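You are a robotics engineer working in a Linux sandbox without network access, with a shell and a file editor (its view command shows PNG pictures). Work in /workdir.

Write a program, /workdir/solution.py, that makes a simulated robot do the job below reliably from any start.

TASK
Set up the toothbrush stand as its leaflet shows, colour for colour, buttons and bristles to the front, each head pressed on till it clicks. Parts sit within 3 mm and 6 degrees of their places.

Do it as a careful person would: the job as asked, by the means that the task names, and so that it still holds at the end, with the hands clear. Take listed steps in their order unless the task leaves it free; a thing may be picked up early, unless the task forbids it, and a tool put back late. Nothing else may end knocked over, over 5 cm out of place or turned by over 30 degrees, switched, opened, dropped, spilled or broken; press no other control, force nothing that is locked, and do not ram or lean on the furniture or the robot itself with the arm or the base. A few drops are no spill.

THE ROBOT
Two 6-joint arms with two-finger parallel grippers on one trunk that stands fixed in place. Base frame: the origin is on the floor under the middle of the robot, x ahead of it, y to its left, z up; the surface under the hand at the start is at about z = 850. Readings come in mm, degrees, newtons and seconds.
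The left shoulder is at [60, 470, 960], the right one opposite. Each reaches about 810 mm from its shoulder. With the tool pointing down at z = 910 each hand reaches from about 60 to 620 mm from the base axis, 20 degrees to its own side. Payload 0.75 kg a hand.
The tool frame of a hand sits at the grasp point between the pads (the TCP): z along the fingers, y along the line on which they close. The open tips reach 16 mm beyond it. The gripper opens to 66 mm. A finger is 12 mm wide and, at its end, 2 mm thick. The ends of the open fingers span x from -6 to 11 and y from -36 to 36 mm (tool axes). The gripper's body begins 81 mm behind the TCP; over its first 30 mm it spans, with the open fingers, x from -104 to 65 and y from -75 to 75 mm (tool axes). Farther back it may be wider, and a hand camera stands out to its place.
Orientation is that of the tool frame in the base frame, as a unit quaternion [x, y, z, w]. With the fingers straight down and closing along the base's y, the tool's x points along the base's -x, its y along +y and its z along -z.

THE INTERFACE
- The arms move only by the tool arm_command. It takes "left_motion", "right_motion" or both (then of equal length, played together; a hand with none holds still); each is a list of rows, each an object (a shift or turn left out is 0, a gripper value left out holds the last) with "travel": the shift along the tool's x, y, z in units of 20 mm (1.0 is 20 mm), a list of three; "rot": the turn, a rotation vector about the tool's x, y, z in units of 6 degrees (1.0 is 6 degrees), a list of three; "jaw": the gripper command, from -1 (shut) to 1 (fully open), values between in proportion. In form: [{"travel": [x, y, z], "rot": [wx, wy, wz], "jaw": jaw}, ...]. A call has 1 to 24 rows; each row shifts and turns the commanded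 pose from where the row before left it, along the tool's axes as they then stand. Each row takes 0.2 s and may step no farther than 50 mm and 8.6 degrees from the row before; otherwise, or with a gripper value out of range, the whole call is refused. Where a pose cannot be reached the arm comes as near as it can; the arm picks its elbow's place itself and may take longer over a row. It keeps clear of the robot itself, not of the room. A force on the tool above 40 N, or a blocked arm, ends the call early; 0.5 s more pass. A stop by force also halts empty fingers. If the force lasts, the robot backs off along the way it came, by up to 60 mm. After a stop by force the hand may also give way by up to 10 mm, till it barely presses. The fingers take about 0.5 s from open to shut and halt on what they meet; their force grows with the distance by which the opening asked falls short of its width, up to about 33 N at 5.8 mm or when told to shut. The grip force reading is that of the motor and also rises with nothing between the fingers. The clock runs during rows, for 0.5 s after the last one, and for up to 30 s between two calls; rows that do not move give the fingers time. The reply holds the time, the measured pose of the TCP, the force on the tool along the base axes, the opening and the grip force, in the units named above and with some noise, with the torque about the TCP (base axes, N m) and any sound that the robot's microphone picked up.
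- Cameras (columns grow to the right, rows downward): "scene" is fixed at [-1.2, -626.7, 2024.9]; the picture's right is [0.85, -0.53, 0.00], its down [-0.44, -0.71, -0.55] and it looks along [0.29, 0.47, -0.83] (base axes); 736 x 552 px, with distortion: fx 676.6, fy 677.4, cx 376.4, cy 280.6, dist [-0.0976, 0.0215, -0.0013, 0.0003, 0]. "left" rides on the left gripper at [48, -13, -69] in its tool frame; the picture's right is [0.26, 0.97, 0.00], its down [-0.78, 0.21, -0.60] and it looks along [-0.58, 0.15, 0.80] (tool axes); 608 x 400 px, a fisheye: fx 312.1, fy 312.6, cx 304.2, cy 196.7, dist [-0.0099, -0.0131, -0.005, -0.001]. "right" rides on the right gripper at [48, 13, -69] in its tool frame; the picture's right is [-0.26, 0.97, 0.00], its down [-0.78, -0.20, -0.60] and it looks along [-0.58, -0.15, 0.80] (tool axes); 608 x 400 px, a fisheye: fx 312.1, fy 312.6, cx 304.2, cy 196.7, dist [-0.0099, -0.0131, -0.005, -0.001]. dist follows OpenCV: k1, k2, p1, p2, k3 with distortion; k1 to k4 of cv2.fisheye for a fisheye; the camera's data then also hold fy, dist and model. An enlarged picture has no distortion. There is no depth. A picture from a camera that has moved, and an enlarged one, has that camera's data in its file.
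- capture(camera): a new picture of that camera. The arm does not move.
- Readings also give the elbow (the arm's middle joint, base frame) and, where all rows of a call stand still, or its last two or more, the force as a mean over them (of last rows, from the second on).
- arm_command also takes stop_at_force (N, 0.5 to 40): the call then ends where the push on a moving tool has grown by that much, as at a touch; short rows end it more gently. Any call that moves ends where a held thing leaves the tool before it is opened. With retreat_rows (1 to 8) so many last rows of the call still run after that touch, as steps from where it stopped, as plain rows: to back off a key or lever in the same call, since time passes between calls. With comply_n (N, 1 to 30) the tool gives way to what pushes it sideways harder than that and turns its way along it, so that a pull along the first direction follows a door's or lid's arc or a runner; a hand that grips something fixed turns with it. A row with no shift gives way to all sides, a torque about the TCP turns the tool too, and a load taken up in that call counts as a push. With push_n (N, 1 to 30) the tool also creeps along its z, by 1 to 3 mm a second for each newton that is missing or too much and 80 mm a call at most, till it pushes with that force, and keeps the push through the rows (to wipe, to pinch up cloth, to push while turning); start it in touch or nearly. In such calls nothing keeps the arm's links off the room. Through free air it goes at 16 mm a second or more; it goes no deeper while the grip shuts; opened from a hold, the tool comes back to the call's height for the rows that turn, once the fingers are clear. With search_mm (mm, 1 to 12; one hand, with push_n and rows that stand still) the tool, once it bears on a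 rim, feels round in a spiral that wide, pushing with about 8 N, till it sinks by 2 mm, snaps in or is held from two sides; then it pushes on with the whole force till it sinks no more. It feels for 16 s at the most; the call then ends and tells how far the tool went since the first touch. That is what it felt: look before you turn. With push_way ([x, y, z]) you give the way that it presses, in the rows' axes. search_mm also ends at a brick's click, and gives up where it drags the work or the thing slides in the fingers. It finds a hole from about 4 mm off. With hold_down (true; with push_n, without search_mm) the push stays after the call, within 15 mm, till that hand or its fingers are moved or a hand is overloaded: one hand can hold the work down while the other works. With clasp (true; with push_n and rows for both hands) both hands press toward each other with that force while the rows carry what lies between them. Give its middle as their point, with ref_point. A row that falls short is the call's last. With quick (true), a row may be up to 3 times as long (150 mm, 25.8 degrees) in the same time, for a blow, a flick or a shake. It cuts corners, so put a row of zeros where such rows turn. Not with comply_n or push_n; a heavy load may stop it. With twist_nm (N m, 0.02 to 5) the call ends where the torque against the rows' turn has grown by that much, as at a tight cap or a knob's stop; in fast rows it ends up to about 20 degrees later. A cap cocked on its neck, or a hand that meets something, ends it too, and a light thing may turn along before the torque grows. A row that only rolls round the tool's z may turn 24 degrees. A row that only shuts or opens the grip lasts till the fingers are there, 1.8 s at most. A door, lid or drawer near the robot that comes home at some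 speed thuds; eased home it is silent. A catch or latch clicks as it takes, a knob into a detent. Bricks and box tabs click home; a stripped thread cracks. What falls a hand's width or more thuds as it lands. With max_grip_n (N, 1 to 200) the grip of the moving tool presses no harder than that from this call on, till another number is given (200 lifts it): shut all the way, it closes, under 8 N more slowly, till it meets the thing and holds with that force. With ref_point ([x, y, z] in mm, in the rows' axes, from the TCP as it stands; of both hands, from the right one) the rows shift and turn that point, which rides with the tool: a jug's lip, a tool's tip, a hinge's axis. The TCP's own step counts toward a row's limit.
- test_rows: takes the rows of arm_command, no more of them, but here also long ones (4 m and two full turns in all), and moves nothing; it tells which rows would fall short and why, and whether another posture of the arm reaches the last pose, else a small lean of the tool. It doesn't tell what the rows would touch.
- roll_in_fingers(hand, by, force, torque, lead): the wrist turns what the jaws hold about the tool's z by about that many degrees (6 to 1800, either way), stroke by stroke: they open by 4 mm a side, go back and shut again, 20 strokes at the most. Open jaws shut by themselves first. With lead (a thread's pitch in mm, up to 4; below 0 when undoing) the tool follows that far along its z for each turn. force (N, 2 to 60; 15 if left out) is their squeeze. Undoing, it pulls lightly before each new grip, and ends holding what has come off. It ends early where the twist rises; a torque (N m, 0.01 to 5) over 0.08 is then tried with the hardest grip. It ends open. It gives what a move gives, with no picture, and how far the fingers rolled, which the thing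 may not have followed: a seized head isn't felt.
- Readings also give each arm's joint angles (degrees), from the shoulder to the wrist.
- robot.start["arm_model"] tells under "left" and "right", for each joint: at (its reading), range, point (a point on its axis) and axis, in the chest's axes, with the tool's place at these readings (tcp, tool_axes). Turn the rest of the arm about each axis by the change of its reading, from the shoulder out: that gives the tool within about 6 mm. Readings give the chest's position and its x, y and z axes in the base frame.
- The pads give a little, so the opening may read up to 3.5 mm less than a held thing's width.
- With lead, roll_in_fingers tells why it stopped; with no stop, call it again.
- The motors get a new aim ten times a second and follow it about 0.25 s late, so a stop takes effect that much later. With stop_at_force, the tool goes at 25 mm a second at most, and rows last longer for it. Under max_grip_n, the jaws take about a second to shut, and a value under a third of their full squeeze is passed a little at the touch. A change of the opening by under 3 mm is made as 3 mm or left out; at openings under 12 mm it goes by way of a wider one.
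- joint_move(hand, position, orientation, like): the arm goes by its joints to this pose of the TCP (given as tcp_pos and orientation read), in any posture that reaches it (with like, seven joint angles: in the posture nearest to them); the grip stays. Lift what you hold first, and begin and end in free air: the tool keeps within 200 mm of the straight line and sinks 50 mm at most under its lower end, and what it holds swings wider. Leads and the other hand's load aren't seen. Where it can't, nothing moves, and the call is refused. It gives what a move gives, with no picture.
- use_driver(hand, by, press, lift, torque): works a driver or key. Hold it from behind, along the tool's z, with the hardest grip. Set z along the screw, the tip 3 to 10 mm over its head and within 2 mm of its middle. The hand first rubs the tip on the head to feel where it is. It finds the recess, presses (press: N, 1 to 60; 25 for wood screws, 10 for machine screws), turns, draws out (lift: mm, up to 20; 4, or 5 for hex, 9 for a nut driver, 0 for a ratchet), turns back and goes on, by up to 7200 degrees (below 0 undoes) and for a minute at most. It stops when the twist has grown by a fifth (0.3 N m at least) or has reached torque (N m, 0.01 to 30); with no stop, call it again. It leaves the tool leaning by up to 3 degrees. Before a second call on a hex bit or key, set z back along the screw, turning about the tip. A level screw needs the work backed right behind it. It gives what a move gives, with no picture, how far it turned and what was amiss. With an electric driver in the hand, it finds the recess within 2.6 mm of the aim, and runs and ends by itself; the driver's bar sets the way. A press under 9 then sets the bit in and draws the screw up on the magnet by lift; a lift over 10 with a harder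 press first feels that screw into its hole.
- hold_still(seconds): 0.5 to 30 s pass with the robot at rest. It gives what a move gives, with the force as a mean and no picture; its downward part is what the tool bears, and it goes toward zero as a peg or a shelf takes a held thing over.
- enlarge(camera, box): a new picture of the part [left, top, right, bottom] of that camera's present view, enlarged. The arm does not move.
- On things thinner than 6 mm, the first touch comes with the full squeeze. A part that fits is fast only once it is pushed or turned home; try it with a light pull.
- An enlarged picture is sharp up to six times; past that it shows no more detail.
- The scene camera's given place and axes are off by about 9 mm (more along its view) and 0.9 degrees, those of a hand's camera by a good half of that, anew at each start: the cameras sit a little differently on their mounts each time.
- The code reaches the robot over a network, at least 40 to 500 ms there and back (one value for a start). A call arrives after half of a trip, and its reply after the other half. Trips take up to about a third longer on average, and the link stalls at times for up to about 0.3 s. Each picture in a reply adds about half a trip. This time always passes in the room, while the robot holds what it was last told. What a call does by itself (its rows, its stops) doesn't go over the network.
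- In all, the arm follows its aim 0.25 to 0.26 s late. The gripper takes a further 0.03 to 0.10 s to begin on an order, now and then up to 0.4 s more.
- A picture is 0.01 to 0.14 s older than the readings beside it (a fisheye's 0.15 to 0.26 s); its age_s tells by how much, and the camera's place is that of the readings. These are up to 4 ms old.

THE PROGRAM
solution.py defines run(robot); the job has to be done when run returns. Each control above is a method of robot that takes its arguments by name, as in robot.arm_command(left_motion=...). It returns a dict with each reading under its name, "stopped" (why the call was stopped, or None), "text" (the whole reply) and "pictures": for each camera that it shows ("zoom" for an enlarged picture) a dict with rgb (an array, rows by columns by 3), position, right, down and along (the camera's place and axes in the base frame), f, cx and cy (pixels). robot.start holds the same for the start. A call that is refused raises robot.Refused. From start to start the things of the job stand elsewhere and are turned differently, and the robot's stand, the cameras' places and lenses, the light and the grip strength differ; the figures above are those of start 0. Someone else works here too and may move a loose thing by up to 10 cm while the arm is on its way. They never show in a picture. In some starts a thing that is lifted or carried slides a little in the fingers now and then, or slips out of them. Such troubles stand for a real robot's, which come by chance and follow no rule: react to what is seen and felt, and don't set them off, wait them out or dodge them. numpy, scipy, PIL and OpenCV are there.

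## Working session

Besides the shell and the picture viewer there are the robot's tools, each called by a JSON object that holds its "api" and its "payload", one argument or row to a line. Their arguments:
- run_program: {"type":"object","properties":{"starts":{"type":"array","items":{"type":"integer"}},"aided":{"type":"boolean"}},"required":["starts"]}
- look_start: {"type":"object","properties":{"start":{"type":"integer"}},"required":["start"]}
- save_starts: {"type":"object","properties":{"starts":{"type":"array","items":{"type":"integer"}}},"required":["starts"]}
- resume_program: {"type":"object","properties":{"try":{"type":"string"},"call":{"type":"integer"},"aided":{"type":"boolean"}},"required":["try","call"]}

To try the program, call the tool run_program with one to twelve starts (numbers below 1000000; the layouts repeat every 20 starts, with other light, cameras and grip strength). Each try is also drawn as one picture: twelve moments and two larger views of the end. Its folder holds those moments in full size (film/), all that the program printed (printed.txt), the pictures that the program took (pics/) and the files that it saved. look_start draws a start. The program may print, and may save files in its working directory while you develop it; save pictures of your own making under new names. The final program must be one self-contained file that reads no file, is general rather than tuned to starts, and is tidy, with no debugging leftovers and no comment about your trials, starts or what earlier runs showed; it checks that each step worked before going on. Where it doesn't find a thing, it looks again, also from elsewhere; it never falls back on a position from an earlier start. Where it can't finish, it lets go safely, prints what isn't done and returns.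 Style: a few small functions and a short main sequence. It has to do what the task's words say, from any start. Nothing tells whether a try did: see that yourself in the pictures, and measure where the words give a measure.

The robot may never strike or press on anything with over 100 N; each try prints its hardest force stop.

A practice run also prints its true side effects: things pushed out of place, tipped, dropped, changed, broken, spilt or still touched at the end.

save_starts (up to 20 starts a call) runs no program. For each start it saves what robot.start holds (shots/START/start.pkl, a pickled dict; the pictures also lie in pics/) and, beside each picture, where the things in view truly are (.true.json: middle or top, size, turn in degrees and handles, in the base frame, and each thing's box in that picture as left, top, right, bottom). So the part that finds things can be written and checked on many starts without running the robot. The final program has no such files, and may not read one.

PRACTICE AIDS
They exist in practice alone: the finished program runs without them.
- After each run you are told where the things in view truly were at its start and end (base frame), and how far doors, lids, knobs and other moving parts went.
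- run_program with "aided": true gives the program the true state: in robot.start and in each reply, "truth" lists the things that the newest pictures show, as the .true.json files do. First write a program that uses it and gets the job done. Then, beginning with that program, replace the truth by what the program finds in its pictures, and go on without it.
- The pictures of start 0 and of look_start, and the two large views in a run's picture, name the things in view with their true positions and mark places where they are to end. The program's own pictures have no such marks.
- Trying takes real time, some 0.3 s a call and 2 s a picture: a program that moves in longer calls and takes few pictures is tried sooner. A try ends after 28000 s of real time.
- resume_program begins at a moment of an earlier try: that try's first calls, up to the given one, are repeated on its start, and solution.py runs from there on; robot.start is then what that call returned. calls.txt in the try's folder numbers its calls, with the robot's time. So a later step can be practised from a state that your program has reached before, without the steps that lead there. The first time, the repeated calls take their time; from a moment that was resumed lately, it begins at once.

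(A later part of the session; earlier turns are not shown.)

View /workdir/runs/061_start310/film.png

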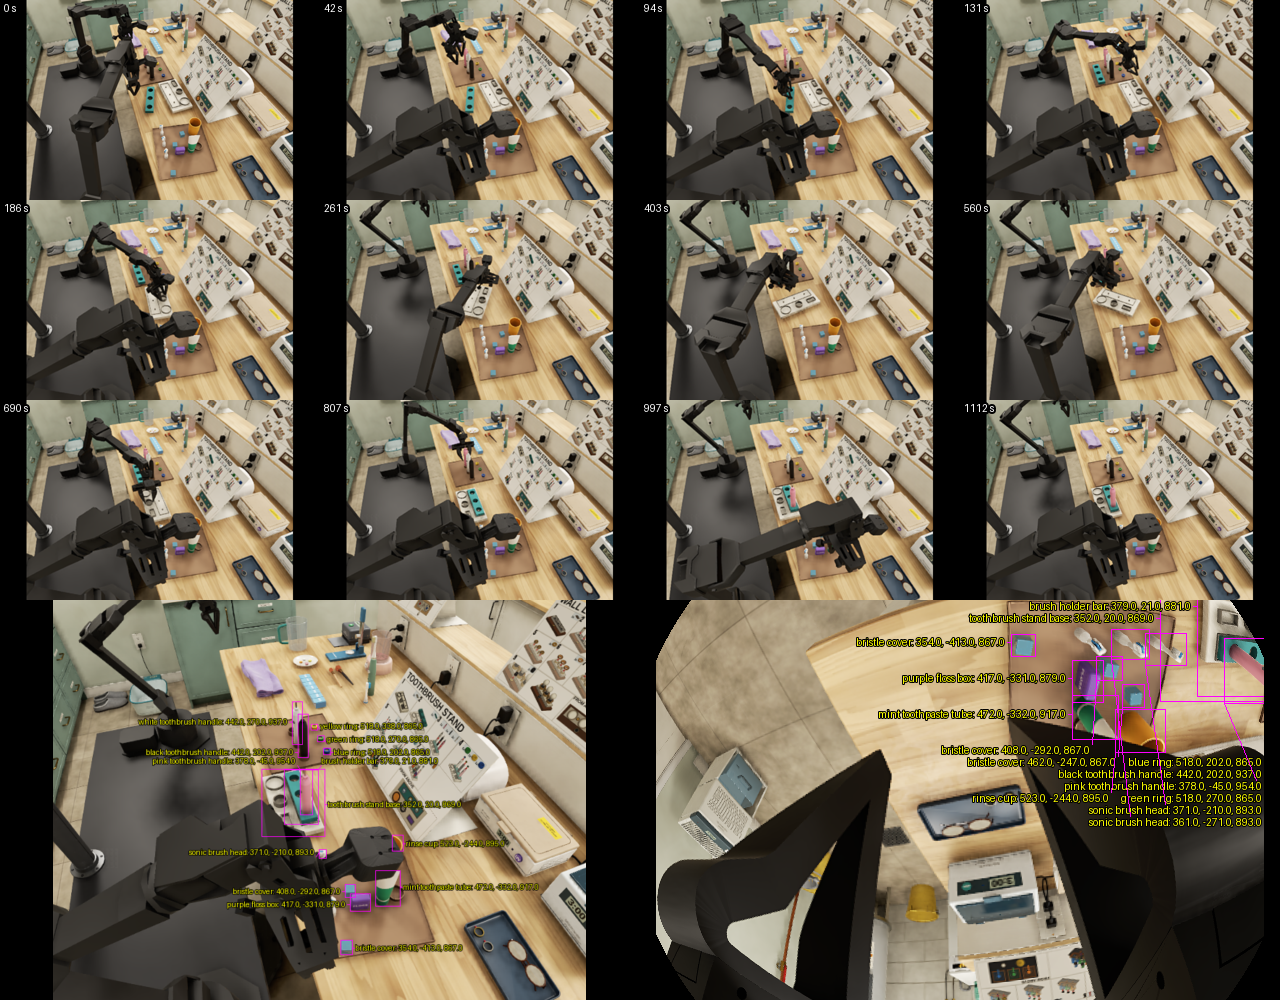

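View /workdir/runs/061_start311/film.png

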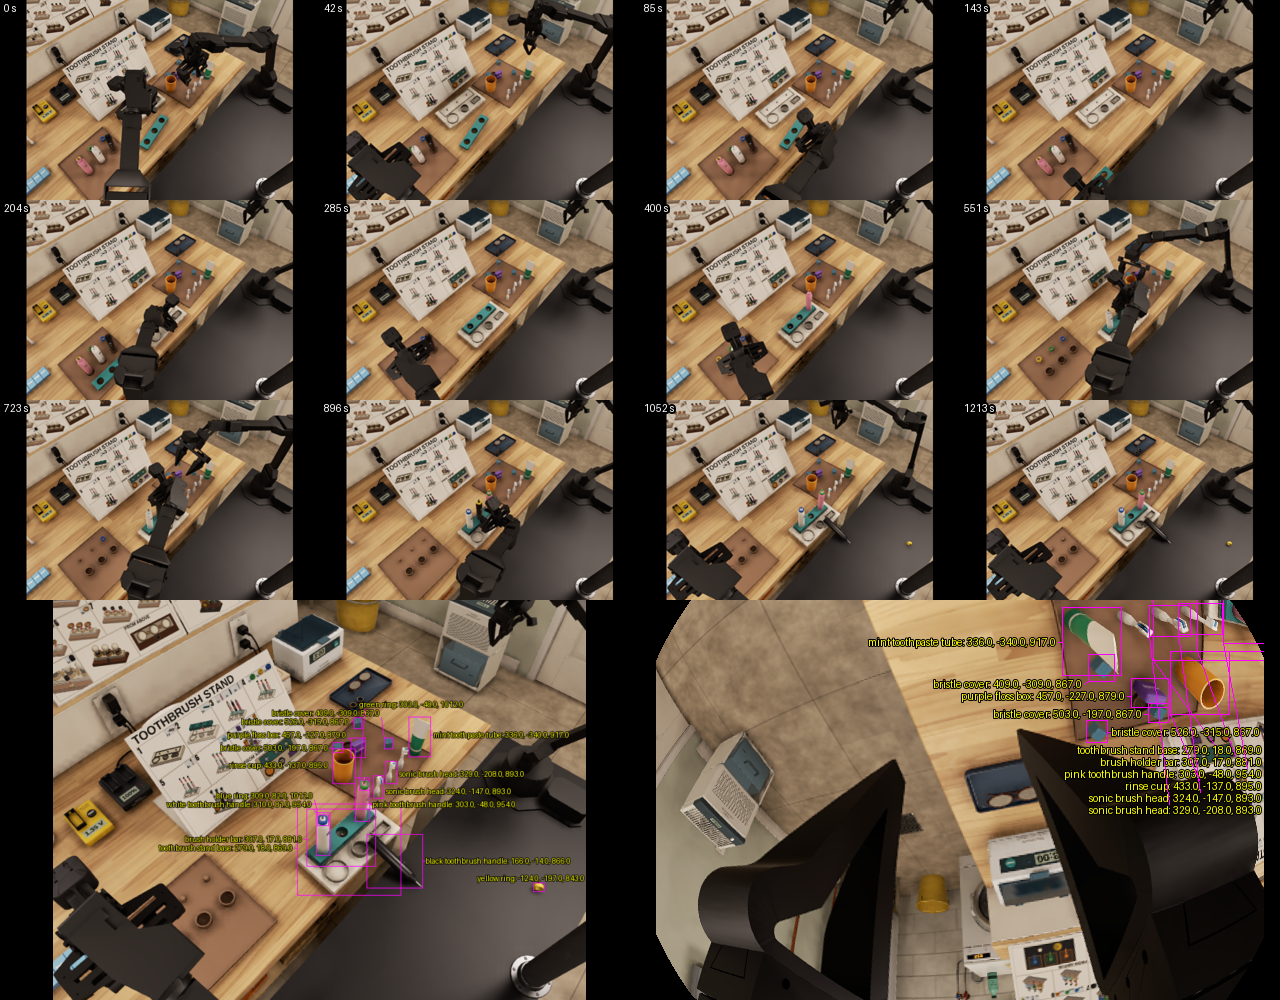

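View /workdir/runs/061_start315/film.png

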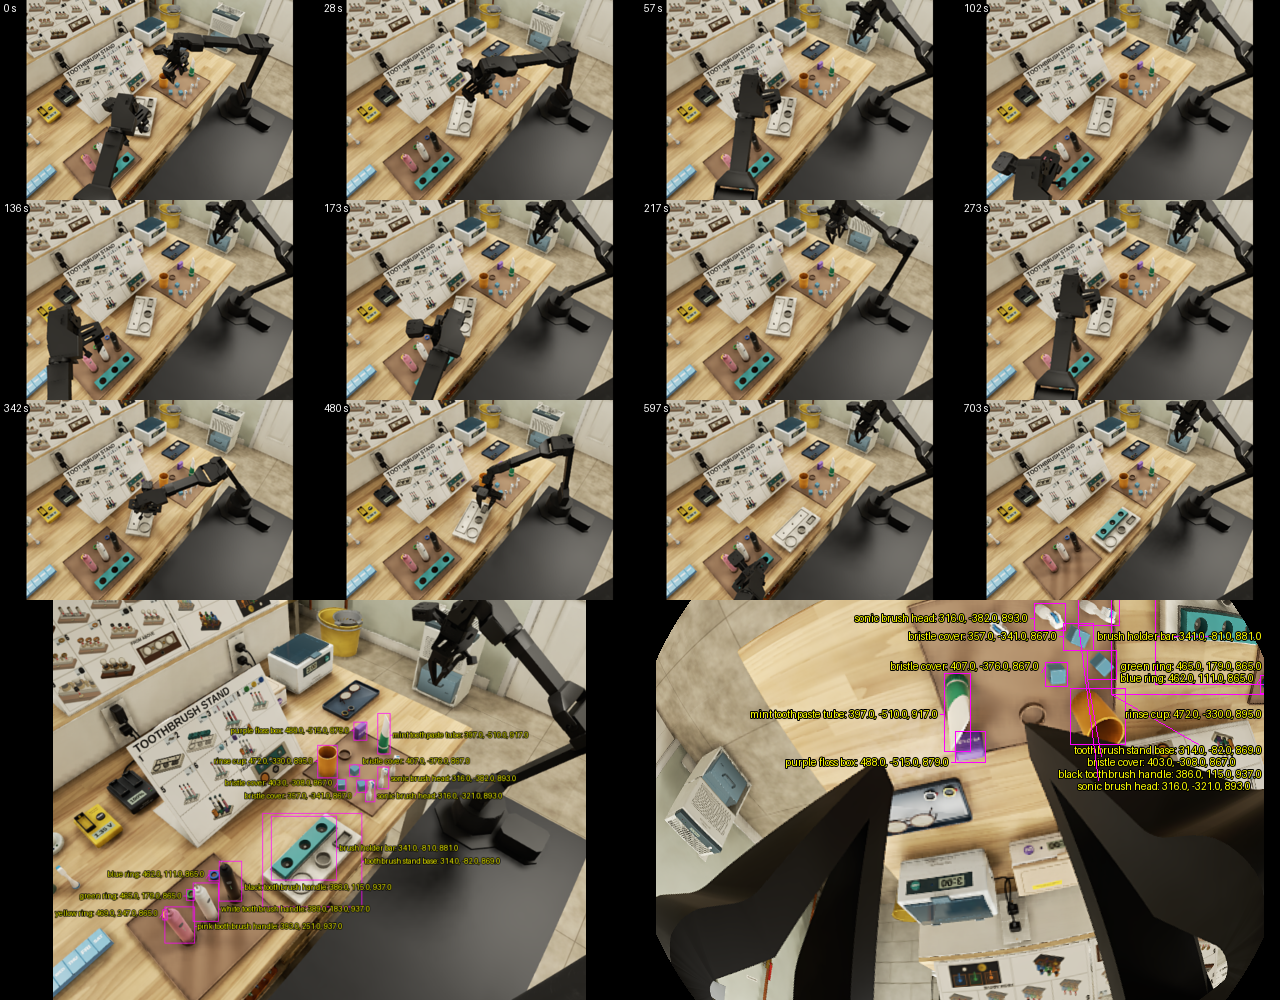

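```bash
cd /workdir && cat src/d_see.py src/c_parts.py
```

```text
from c_parts import *  # DEV

# ---------------------------------------------------------------- pictures

OPPONENTS = np.float32([[0.3, 0.9, -0.45], [0.5, -0.9, -0.45], [0.2, 0, 0.9]])


def likeness(tones, wanted):
    return 1 / (1 + ((((tones - wanted) / (0.3, 0.09, 0.09)) ** 2).sum(-1) / 6) ** 2)


class Picture:
    """A picture with its lens, and the edges in it."""

    def __init__(self, data):
        self.rgb = data["rgb"]
        self.place = pose(np.array([data["right"], data["down"], data["along"]]).T, data["position"])
        self.place[:3, :3] = rot(rotvec(self.place))
        self.fisheye, self.dist = data.get("model") == "fisheye", data.get("dist")
        self.focal = np.array([data["f"], data.get("fy", data["f"])])
        self.centre = np.array([data["cx"], data["cy"]])
        self.size = np.array(self.rgb.shape[1::-1])
        self.light = self.rgb.astype(np.float32) + 30
        self.tones = np.log(self.light) @ OPPONENTS
        self.smooth = cv2.GaussianBlur(self.tones, (0, 0), 0.7)
        self.cache = {}

    def project(self, points):
        """Pixels of points given in the camera's axes."""
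        xy, z = points[..., :2], points[..., 2:]
        if not self.fisheye:
            return self.centre + self.focal * xy / np.maximum(z, 1e-3)
        r = norm(xy)[..., None] + 1e-9
        t = np.arctan2(r, z)
        return self.centre + self.focal * xy / r * t * np.polyval([*self.dist[::-1], 1], np.minimum(t, 1.2) ** 2)

    def holds(self, pixels, margin=3):
        inside = ((pixels > margin) & (pixels < self.size - 1 - margin)).all(-1)
        if self.fisheye:
            inside &= norm((pixels - self.centre) / self.focal) < 0.97
        return inside

    def tones_at(self, pixels):
        u, v = np.moveaxis((pixels + 0.5).clip(0, self.size - 1).astype(int), -1, 0)
        return self.smooth[v, u]

    def match(self, pixels, tones):
        return likeness(self.tones_at(pixels), tones)

    def edge_maps(self, level):
        """Edge strength across each of eight directions, spread over 2 ** level pixels."""
        if level not in self.cache:
            step = 2 ** max(level - 1, 0)
            tones = self.tones if level < 2 else cv2.GaussianBlur(self.tones, (0, 0), step / 3)[::step, ::step]
            gx, gy = (cv2.Sobel(tones, -1, i, 1 - i, scale=1 / 8) for i in (1, 0))
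            xx, xy, yy = (cv2.transform(a * b, np.ones((1, 3))) for a, b in ((gx, gx), (gx, gy), (gy, gy)))
            maps = []
            for a in np.arange(8) * np.pi / 8:
                c, s = np.float32([np.cos(a), np.sin(a)])
                across = c * c * xx + 2 * c * s * xy + s * s * yy
                strength = across / (xx + yy + 0.03 ** 2) * (across / (xx + yy + 1e-9)) ** 2
                if level:
                    strength = cv2.dilate(strength, np.ones((3, 3), np.uint8))
                maps.append(cv2.GaussianBlur(strength, (0, 0), 1.0 if level else 0.7))
            self.cache[level] = np.array(maps), step
        return self.cache[level]

    def profiles(self, pixels, normals, reach):
        """The light along each normal, in half-pixel steps."""
        steps = np.arange(-2 * reach, 2 * reach + 1) / 2
        light = 0
        for side in (-1.5, 0, 1.5):
            at = (pixels + side * normals[:, ::-1] * (1, -1))[:, None] + steps[:, None] * normals[:, None]
            light = light + cv2.remap(self.light, at.astype(np.float32), None, cv2.INTER_CUBIC, borderMode=cv2.BORDER_REPLICATE) / 3
        return steps, light.clip(20)


class Outline:
    """Points on the edges of a shape that a picture should show, with the shape at T in the camera's axes."""

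    def __init__(self, shape, T, picture, screens=(), count=500):
        eye = inv(T)[:3, 3]
        facing = shape.sides[..., :3] @ eye + shape.sides[..., 3] > 0
        rim = (facing[:, 0] != facing[:, 1]) & shape.outer
        edges = np.flatnonzero((rim | shape.sharp & (facing[:, 0] | ~shape.outer)) & shape.painted)
        a, b = shape.ends[edges, 0], shape.ends[edges, 1]
        pieces = np.ceil(norm(b - a) / 8).astype(int)
        part = np.arange(pieces.sum()) - np.repeat(np.cumsum(pieces) - pieces, pieces)
        edges, way = np.repeat(edges, pieces), np.repeat((b - a) / pieces[:, None], pieces, 0)
        a = np.repeat(a, pieces, 0) + way * part[:, None]
        ua, ub = picture.project(apply(T, a)), picture.project(apply(T, a + way))
        near = picture.holds(ua, -20) & picture.holds(ub, -20) | picture.holds((ua + ub) / 2)
        length = norm(ub - ua) * near
        run = np.cumsum(length)
        self.spacing = max(run[-1] / count, 1.5)
        at = np.arange(self.spacing / 2, run[-1], self.spacing)
        i = np.searchsorted(run, at)
        points = a[i] + way[i] * (1 - (run[i] - at) / length[i])[:, None]
        bare = ~shape.hides(points, eye)
        seen = bare & in_sight(points, T, picture, screens)
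        self.share = seen.sum() / max(bare.sum(), 1) * (norm(way) @ near) / norm(way).sum()
        self.picture, self.points, self.edge = picture, points[seen], edges[i[seen]]
        self.way = way[i[seen]] / norm(way[i[seen]])[:, None]
        self.out = shape.sides[self.edge, :, :3].sum(1)
        self.rim, self.tones, self.round = rim[self.edge], shape.tones[self.edge], shape.round[self.edge]
        self.place(T)

    def place(self, T):
        """Pixels, outward normals and how the pixels move with a nudge of the shape."""
        near = self.picture.project(apply(T, self.points[:, None] + 0.01 * np.eye(4, 3, -1)))
        self.pixels, slope = near[:, 0], (near[:, 1:] - near[:, :1]).transpose(0, 2, 1) / 0.01
        self.motion = np.concatenate([slope, np.cross(self.points[:, None], slope)], 2)
        self.motion[self.round, :, 5] = 0
        along, out = (np.einsum("nij,nj->ni", slope, v) for v in (self.way, self.out))
        normals = along[:, ::-1] * (1, -1) / (norm(along)[:, None] + 1e-9)
        self.normals = normals * np.where((normals * out).sum(1) < 0, -1, 1)[:, None]
        self.rate = np.einsum("ni,nij->nj", self.normals, self.motion)

    def scores(self, nudges, level):
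        """How well the outline lies on edges, with its own colours inside, after each nudge."""
        maps, step = self.picture.edge_maps(level)
        some = slice(None, None, len(self.points) // 100 + 1)
        at = self.pixels[some] + np.tensordot(nudges, self.motion[some], (1, 2))
        u, v = np.moveaxis((at / step + 0.5).clip(0, np.array(maps.shape[:0:-1]) - 1).astype(int), -1, 0)
        way = np.round(heading(self.normals[some].T) * 8 / np.pi).astype(int) % 8
        inner = at[:, ::3] - (2 + step / 2) * self.normals[some][::3]
        return maps[way, v, u].mean(1) + 0.3 * self.picture.match(inner, self.tones[some][::3]).mean(1)

    def misses(self, sigma):
        """Distance along each normal to the likeliest edge, and the trust in it."""
        steps, light = self.picture.profiles(self.pixels, self.normals, int(np.ceil(2.5 * sigma)) + 2)
        strength = norm((light[:, 2:] - light[:, :-2]) / light.mean(1, keepdims=True) @ OPPONENTS)
        left, mid, right, steps = strength[:, 2:-4], strength[:, 3:-3], strength[:, 4:-2], steps[4:-4]
        match = likeness(np.log(light[:, :-8]) @ OPPONENTS, self.tones[:, None])
        worth = (mid >= left) * (mid > right) * mid / (mid + 0.06) * np.exp(-0.5 * (steps / sigma) ** 2)
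        worth *= np.where(self.rim[:, None], 0.4 + 0.6 * match, 1)
        n, k = np.arange(len(mid)), worth.argmax(1)
        left, mid, right = left[n, k], mid[n, k], right[n, k]
        miss = steps[k] + 0.25 * ((left - right) / (left - 2 * mid + right - 1e-9)).clip(-1, 1)
        return miss, (worth[n, k] > 0) * mid ** 4 / (mid ** 4 + 0.05 ** 4)


def search(shape, T, L, picture, screens):
    """Coarse to fine search for the nudge L z that lays the outline best on the picture's edges."""
    z, spread, rng = np.zeros(6), np.eye(6) * 1.4, np.random.default_rng(0)
    for _ in range(6):
        outline = Outline(shape, nudged(T, L @ z), picture, screens, 250)
        if len(outline.points) < 15:
            break
        reach = np.sqrt(((outline.motion @ L @ spread) ** 2).sum((1, 2)).mean())
        if reach < 1.5:
            break
        level = int(np.clip(np.log2(reach / 2.5) + 0.5, 0, 4))
        steps = np.vstack([np.zeros(6), rng.standard_normal((800, 6)) @ spread.T])
        merit = outline.scores(steps @ L.T, level) - 0.002 * ((z + steps) ** 2).sum(1)
        best = steps[np.argsort(-merit)[:12]]
        z = z + best[0]
        spread = root(0.5 * (best - best[0]).T @ (best - best[0]) / 11 + 0.08 * spread @ spread.T)
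    return z


def in_sight(points, T, picture, screens):
    """Which points of a thing at T lie in the picture and behind none of the screens."""
    seen = picture.holds(picture.project(apply(T, points)))
    for other, S, grow in screens:
        if seen.any():
            seen[seen] = ~other.hides(apply(inv(S) @ T, points[seen]), inv(S)[:3, 3], grow)
    return seen


def colouring(shape, T, picture, screens):
    """How well the picture shows the colours of a shape's faces."""
    (points, normals, tones), eye = shape.paint, inv(T)[:3, 3]
    facing = (((eye - points) * normals).sum(1) / norm(eye - points)).clip(0)
    weights = facing * ~shape.hides(points, eye) * in_sight(points, T, picture, screens)
    return (weights @ picture.match(picture.project(apply(T, points)), tones) + 0.25) / (weights.sum() + 0.5)


class Fit:
    """The pose of a shape near T that best explains a picture; T is doubtful by the covariance cov.

    A seventh unknown lets the outline swell or shrink a little, so that a part's width says little about its distance.
    """

    def __init__(self, shape, T, cov, picture, screens):
        self.T, self.length, self.share, self.edges, self.colour = T, 0, 0, 0, 0
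        self.error = shape.error
        L = root(cov + self.error)
        z = search(shape, T, L, picture, screens)
        scale = picture.focal[0] / norm(apply(T, shape.middle))
        for n, sigma in enumerate((2.5, 1.8, 1.3, 1.0, 1.0)):
            if n in (0, 3):
                outline = Outline(shape, nudged(T, L @ z), picture, screens)
                if len(outline.points) < 15:
                    return
            outline.place(nudged(T, L @ z))
            miss, trust = outline.misses(sigma)
            A, step = np.c_[outline.rate @ L, (0.15 + 0.18 * scale) * outline.rim], np.zeros(7)
            unit = min(outline.spacing / 20, 40 / len(miss)) / (0.35 ** 2 + (0.1 * scale) ** 2)
            for _ in range(3):
                weight = unit * trust / (1 + ((miss - A @ step) / (0.7 * sigma + 0.05 * scale)) ** 2) ** 2
                step = np.linalg.solve(A.T @ (weight[:, None] * A) + np.eye(7), A.T @ (weight * miss) - np.r_[z, 0])
            before, z = z, z + step[:6]
        rate = np.c_[outline.rate, A[:, 6]]
        sums = rate.T @ (weight[:, None] * np.c_[rate, miss + A[:, :6] @ before])
        sums = sums[:6] - np.outer(sums[:6, 6], sums[6]) / (sums[6, 6] + 1)
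        self.information, self.pull = sums[:, :6], sums[:, 7]
        self.surprise, self.T, self.length, self.share = norm(z), nudged(T, L @ z), len(miss) * outline.spacing, outline.share
        self.edges = (trust * (np.abs(miss - A @ step) < 0.8 + 0.1 * scale)).mean()
        self.colour = colouring(shape, self.T, picture, screens)


def turn_score(shape, T, picture, screens):
    """How well a picture shows those features of a shape that tell its turn."""
    outline, scale = Outline(shape, T, picture, screens), picture.focal[0] / norm(apply(T, shape.middle))
    miss, trust = outline.misses(1 + 0.3 * scale) if len(outline.points) else np.zeros((2, 0))
    score = (trust * np.exp(-(miss / (0.7 + 0.3 * scale)) ** 2) - 0.3)[~outline.round].sum() * outline.spacing / scale
    if shape is HEAD:
        seen = ~shape.hides(BLUE_TUFTS, inv(T)[:3, 3]) & in_sight(BLUE_TUFTS, T, picture, screens)
        blue = (picture.tones_at(picture.project(apply(T, BLUE_TUFTS))) @ (0, -1, 1) / 0.3).clip(0, 1)
        score += 2 * (blue - 0.4) @ seen
    return score


def openness(T, picture):
    """How much bluer a cover at T looks at its lid than at its open end; nothing if its ends are seen edge on."""
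    eye = inv(T)[:3, 3] - COVER.middle
    mouth, lid = (np.percentile(picture.tones_at(picture.project(apply(T, COVER_END + z * UP)))[:, 2], 70) for z in (0, COVER.high[2]))
    return np.clip(lid - mouth, -0.1, 0.1) * (abs(eye[2]) > 0.3 * norm(eye))


def sightings(shape, rests, spots, picture, camera):
    """Scores and poses of a shape in one of its rests, shifted to one of the spots; only where its colour shows."""
    body = shape.solids[0]
    probe = body.middle + lathe((0.37 * np.ptp(body.points, axis=0)[:2].min(), 0), n=5)
    for rest in rests:
        pixels = picture.project(apply(inv(camera), spots[:, None] + apply(rest, probe)))
        tinted = spots[(picture.match(pixels, TONES[body.colour]) * picture.holds(pixels)).mean(1) > 0.3]
        cells, members = np.unique((tinted / 60).round(), axis=0, return_inverse=True)
        for k in range(len(cells)):
            near = tinted[members == k]
            outline = Outline(shape, inv(camera) @ shift(*near.mean(0)) @ rest, picture, count=100)
            if outline.share > 0.5 and len(outline.points) > 15:
                scores = outline.scores(np.c_[(near - near.mean(0)) @ rest[:3, :3], 0 * near], 1)
                yield scores.max(), shift(*near[scores.argmax()]) @ rest


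def edge_sightings(shape, rests, spots, picture, camera):
    """The same by edges, for a flat thing; the picture is first redrawn as if it looked straight down."""
    down, f = pose(np.diag([1.0, -1, -1]), camera[:3, 3]), (camera[2, 3] - TABLE) / 2.2
    v, u = np.mgrid[-190:190, -190:190]
    at = picture.project(apply(inv(camera) @ down, np.dstack([u, v, 0 * u + f]))).astype(np.float32)
    plan = Picture({"rgb": cv2.remap(picture.rgb, at, None, cv2.INTER_LINEAR), "f": f, "cx": 190, "cy": 190,
                    **dict(zip(("right", "down", "along", "position"), down[:3].T))})
    spots = spots[picture.holds(picture.project(apply(inv(camera), spots + TABLE * UP)))]
    below = camera[:3, 3] * (1, 1, 0)
    for rest in rests if len(spots) else []:
        outline = Outline(shape, inv(down) @ shift(*below) @ rest, plan)
        scores = outline.scores(np.c_[(spots - below) @ rest[:3, :3], 0 * spots], 1)
        yield scores.max(), shift(*spots[scores.argmax()]) @ rest


def likeliest(sightings, points, count):
    """The best few poses that put the points in different places."""
    best = []
    for score, T in sorted(sightings, key=lambda s: -s[0]):
        if score < 0.15 or len(best) == count:
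            break
        if all(norm(apply(T, points) - apply(other, points)).max() > 20 for other in best):
            best.append(T)
    return best
from b_solid import *  # DEV

# ---------------------------------------------------------------- the kit (mm; z up from the foot, front towards -y)

def turned(colour, *profile, **options):
    return Solid(lathe(*profile, **options), colour, creases=False)


def sleeve(colour, inner, outer, z0, z1, at=(0, 0)):
    return Solid(lathe((outer, z0), (outer, z1), at=at), colour, [lathe((inner, z0), (inner, z1), at=at)])


def fence(x, y, wall, z1, at):
    return Solid(block(x + wall, y + wall, DECK, z1, at), "grey", [block(x, y, DECK, z1, at)])


def oval(x, y, z):
    return lathe((1, z)) * (x, y, 1)


def handle_shape(colour):
    button = [(x, -y, z) for x, z, _ in lathe((5.05, 0), at=(0, 98), n=20) for y in (np.sqrt(14 ** 2 - x ** 2), 14.7)]
    return Shape(Solid(lathe((13, 0), (13.9, 0.9), (13.9, 123.5), (11, 136)), colour),
                 turned(colour, (6.45, 136), (6.45, 144.1), (5.55, 145)),
                 turned("steel", (2.15, 145), (2.15, 164.3), (1.55, 164.9), n=16),
                 Solid(button, "button", creases=False))


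def finger(side, rear):
    """The end of a finger, or all of it, when the jaws are shut."""
    sections = [(16.5, -2.6, 7.2, 0, 1.6), (-30, -19.4, 16.1, 4.6, 22.5)]
    if rear:
        sections = [(-27, -18.8, 16, 4, 21.7), (-45, -27, 27, 5.5, 26), (-55, -30, 28, 6, 26), (-78, -24, 21, 6, 26)]
    return np.array([(x, side * y, z) for z, x0, x1, y0, y1 in sections for x in (x0, x1) for y in (y0, y1)])


@functools.lru_cache(8)
def jaws_shape(width):
    return Shape(*[Solid(finger(side, rear) + (0, side * width / 2, 0), "" if rear else "black", creases=False)
                   for side in (1, -1) for rear in (False, True)])


BOXES = [((-38, -76, -100), (20, 76, -71), 12), ((10, -25, -108), (34, 25, -86), 10), ((30, -22, -92), (65, 22, -69), 9),
         ((-104, -22, -140), (-40, 22, -90), 14), ((-38, -40, -135), (20, 40, -100), 16), ((-32, -32, -225), (32, 32, -135), 24)]
PALM = Shape(*[Solid(list(itertools.product(*zip(low, high)))) for low, high, _ in BOXES])
DECK = 22.0
ROW, CUP_AT, TUBE_AT, FLOSS_AT = (0, 27.9), (-78, -28.9), (0, -30), (75, -30)
BASE = Shape(Solid(block(120, 60, 1.8, DECK, fillet=4.3), "cream", creases=False),
             fence(96.05, 23.1, 2.75, 26.3, ROW), fence(22.1, 10.1, 2.65, 33.4, FLOSS_AT),
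             sleeve("grey", 25, 28, DECK, 29.7, CUP_AT), sleeve("grey", 16.6, 19.8, DECK, 37.5, TUBE_AT),
             *[turned("grey", (3.95, DECK), (3.95, 28.5), (3.15, 29.3), at=(x, ROW[1]), n=20) for x in (-65, 0, 65)])
BAR = Shape(Solid(block(95, 22, 0, 18), "teal", [lathe((14.45, 0), (14.45, 18), at=(x, 0)) for x in (-65, 0, 65)]))
HEAD = Shape(turned("white", (7.65, 0), (7.65, 20.9), (4.05, 36)), turned("white", (3.65, 36), (3.65, 57), n=20),
             Solid(block(6.1, 3.1, 54.8, 76, (0, 0.55), 2.5), "white", creases=False),
             Solid(block(4.8, 4.5, 57.1, 74.3, (0, -6.5)), "white", creases=False),
             Solid(block(1.6, 4.6, 56.9, 74.5, (0, -6.6)), "bristle", creases=False), error=doubt(0.12, (0.1, 0.1, 3)))
BLUE_TUFTS = np.array([(x, y, z) for x in (-1.2, 0, 1.2)
                       for y, z in [(-11.25, z) for z in np.linspace(58.8, 73.3, 5)] + [(y, 74.55) for y in (-4, -7, -10)]])
TUFTS = Shape(*[Solid([(x + u, y, z + v) for v, u, _ in lathe((1.5, 0), n=6) for y in (-11.5, -11.45)], colour, creases=False)
                for x, colour in ((-3.8, "white"), (0, "bristle"), (3.8, "white")) for z in 58.45 + 3 * np.arange(6)],
              error=doubt((0.05, 0.7, 0.7), 0.1))
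COVER = Shape(Solid(block(10.3, 10.3, 0, 23.7), "slate", creases=False))
COVER_END = np.mgrid[-7:8:2, -7:8:2, :1].reshape(3, -1).T
COVER_FLIPS = [[pose(R @ ry(half), COVER.middle) @ shift(*-COVER.middle) for half in (0, np.pi)]
               for R in (np.eye(3), ry(np.pi / 2), rz(np.pi / 2) @ ry(np.pi / 2))]
CUP = Shape(Solid(lathe((24, 0), (28, 80), n=48), "orange", [lathe((21.3, 3), (25.2, 80), n=48)]))
TUBE = Shape(turned("mint", (16, 0), (16, 19.1)), Solid(oval(15.4, 15.4, 19.1).tolist() + oval(15.4, 15.4, 24.9).tolist(), "white"),
             Solid(np.vstack([oval(15.4, 15.4, 24.9), oval(19.7, 9.8, 69.2)]), "mint"),
             Solid(np.vstack([oval(19.7, 9.8, 69.2), oval(23.6, 0.8, 124)]), "white"))
TUBE_SIDE = Shape(*TUBE.solids, error=doubt(0.12, (0.1, 0.1, 12)))  # only a view from above tells the tube's turn
FLOSS = Shape(Solid(block(20.9, 9, 0, 48, fillet=4.9), "purple", creases=False), error=doubt(0.35, 0.3))
COLLAR = Shape(Solid(lathe((19, 0), (19, 19), n=12)))
LEAFLET = Shape(Solid([(x, y, z) for x, z in ((0, 0), (0, 10), (110, 330), (200, 330), (200, 0)) for y in (-240, 240)]))


class Kind:
    """A sort of part: its shape, the turn after which it looks the same (0 if any), how many turns a search tries,
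    how well its edges and colours have to show for a find, at which turns about its axis it may lie,
    and how many of its ends can be told apart."""

    def __init__(self, shape, period, tries, edges, colour, rolls=(), ends=2, level=TABLE + 4):
        self.shape, self.period, self.tries = shape, period * DEG, tries
        self.edges, self.colour, self.rolls, self.ends, self.level = edges, colour, rolls, ends, level

    def rests(self, astray):
        """The ways in which it may stand or, once it is astray, lie."""
        turns = [rz(self.period * k / self.tries - np.pi / 2) for k in range(self.tries)]
        if not astray:
            return [pose(R, self.level * UP) for R in turns]
        ways = np.pi * np.linspace(0.5, 0.5 + self.ends, 2 * self.ends * int(self.shape.radius / 8 + 4), endpoint=False)
        turns += [rz(way) @ ry(np.pi / 2) @ rz(roll * DEG) for way in ways for roll in self.rolls]
        return [shift(z=TABLE + 4) @ self.resting(R) for R in turns]

    def resting(self, R):
        """The pose in which it rests, turned by R, with its middle over the origin."""
        body = self.shape.solids[0]
        return pose(R, (*-(R @ body.middle)[:2], -(body.points @ R[2]).min()))


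KINDS = {"base": Kind(BASE, 360, 48, 0.62, 0.4, level=TABLE),
         "bar": Kind(BAR, 180, 15, 0.72, 0.35),
         "cup": Kind(CUP, 0, 1, 0.7, 0.25, [0]),
         "tube": Kind(TUBE, 180, 6, 0.68, 0.3, [90]),
         "floss": Kind(FLOSS, 180, 6, 0.7, 0.45, [90], 1),
         "cover": Kind(COVER, 90, 3, 0.76, 0.48, [0], 1),
         "head": Kind(HEAD, 360, 6, 0.67, 0.55, [22.5, 157.5, 202.5, 270, 337.5]),
         **{f"{c} handle": Kind(handle_shape(c), 360, 1, 0.55, 0.6, [0]) for c in ("white", "black", "pink")},
         **{f"{c} ring": Kind(Shape(sleeve(c, 6.75, 11, 0, 8.8)), 0, 1, 0.68, 0.16, [0], 1, TABLE + 10)
            for c in ("blue", "yellow", "green")}}
```

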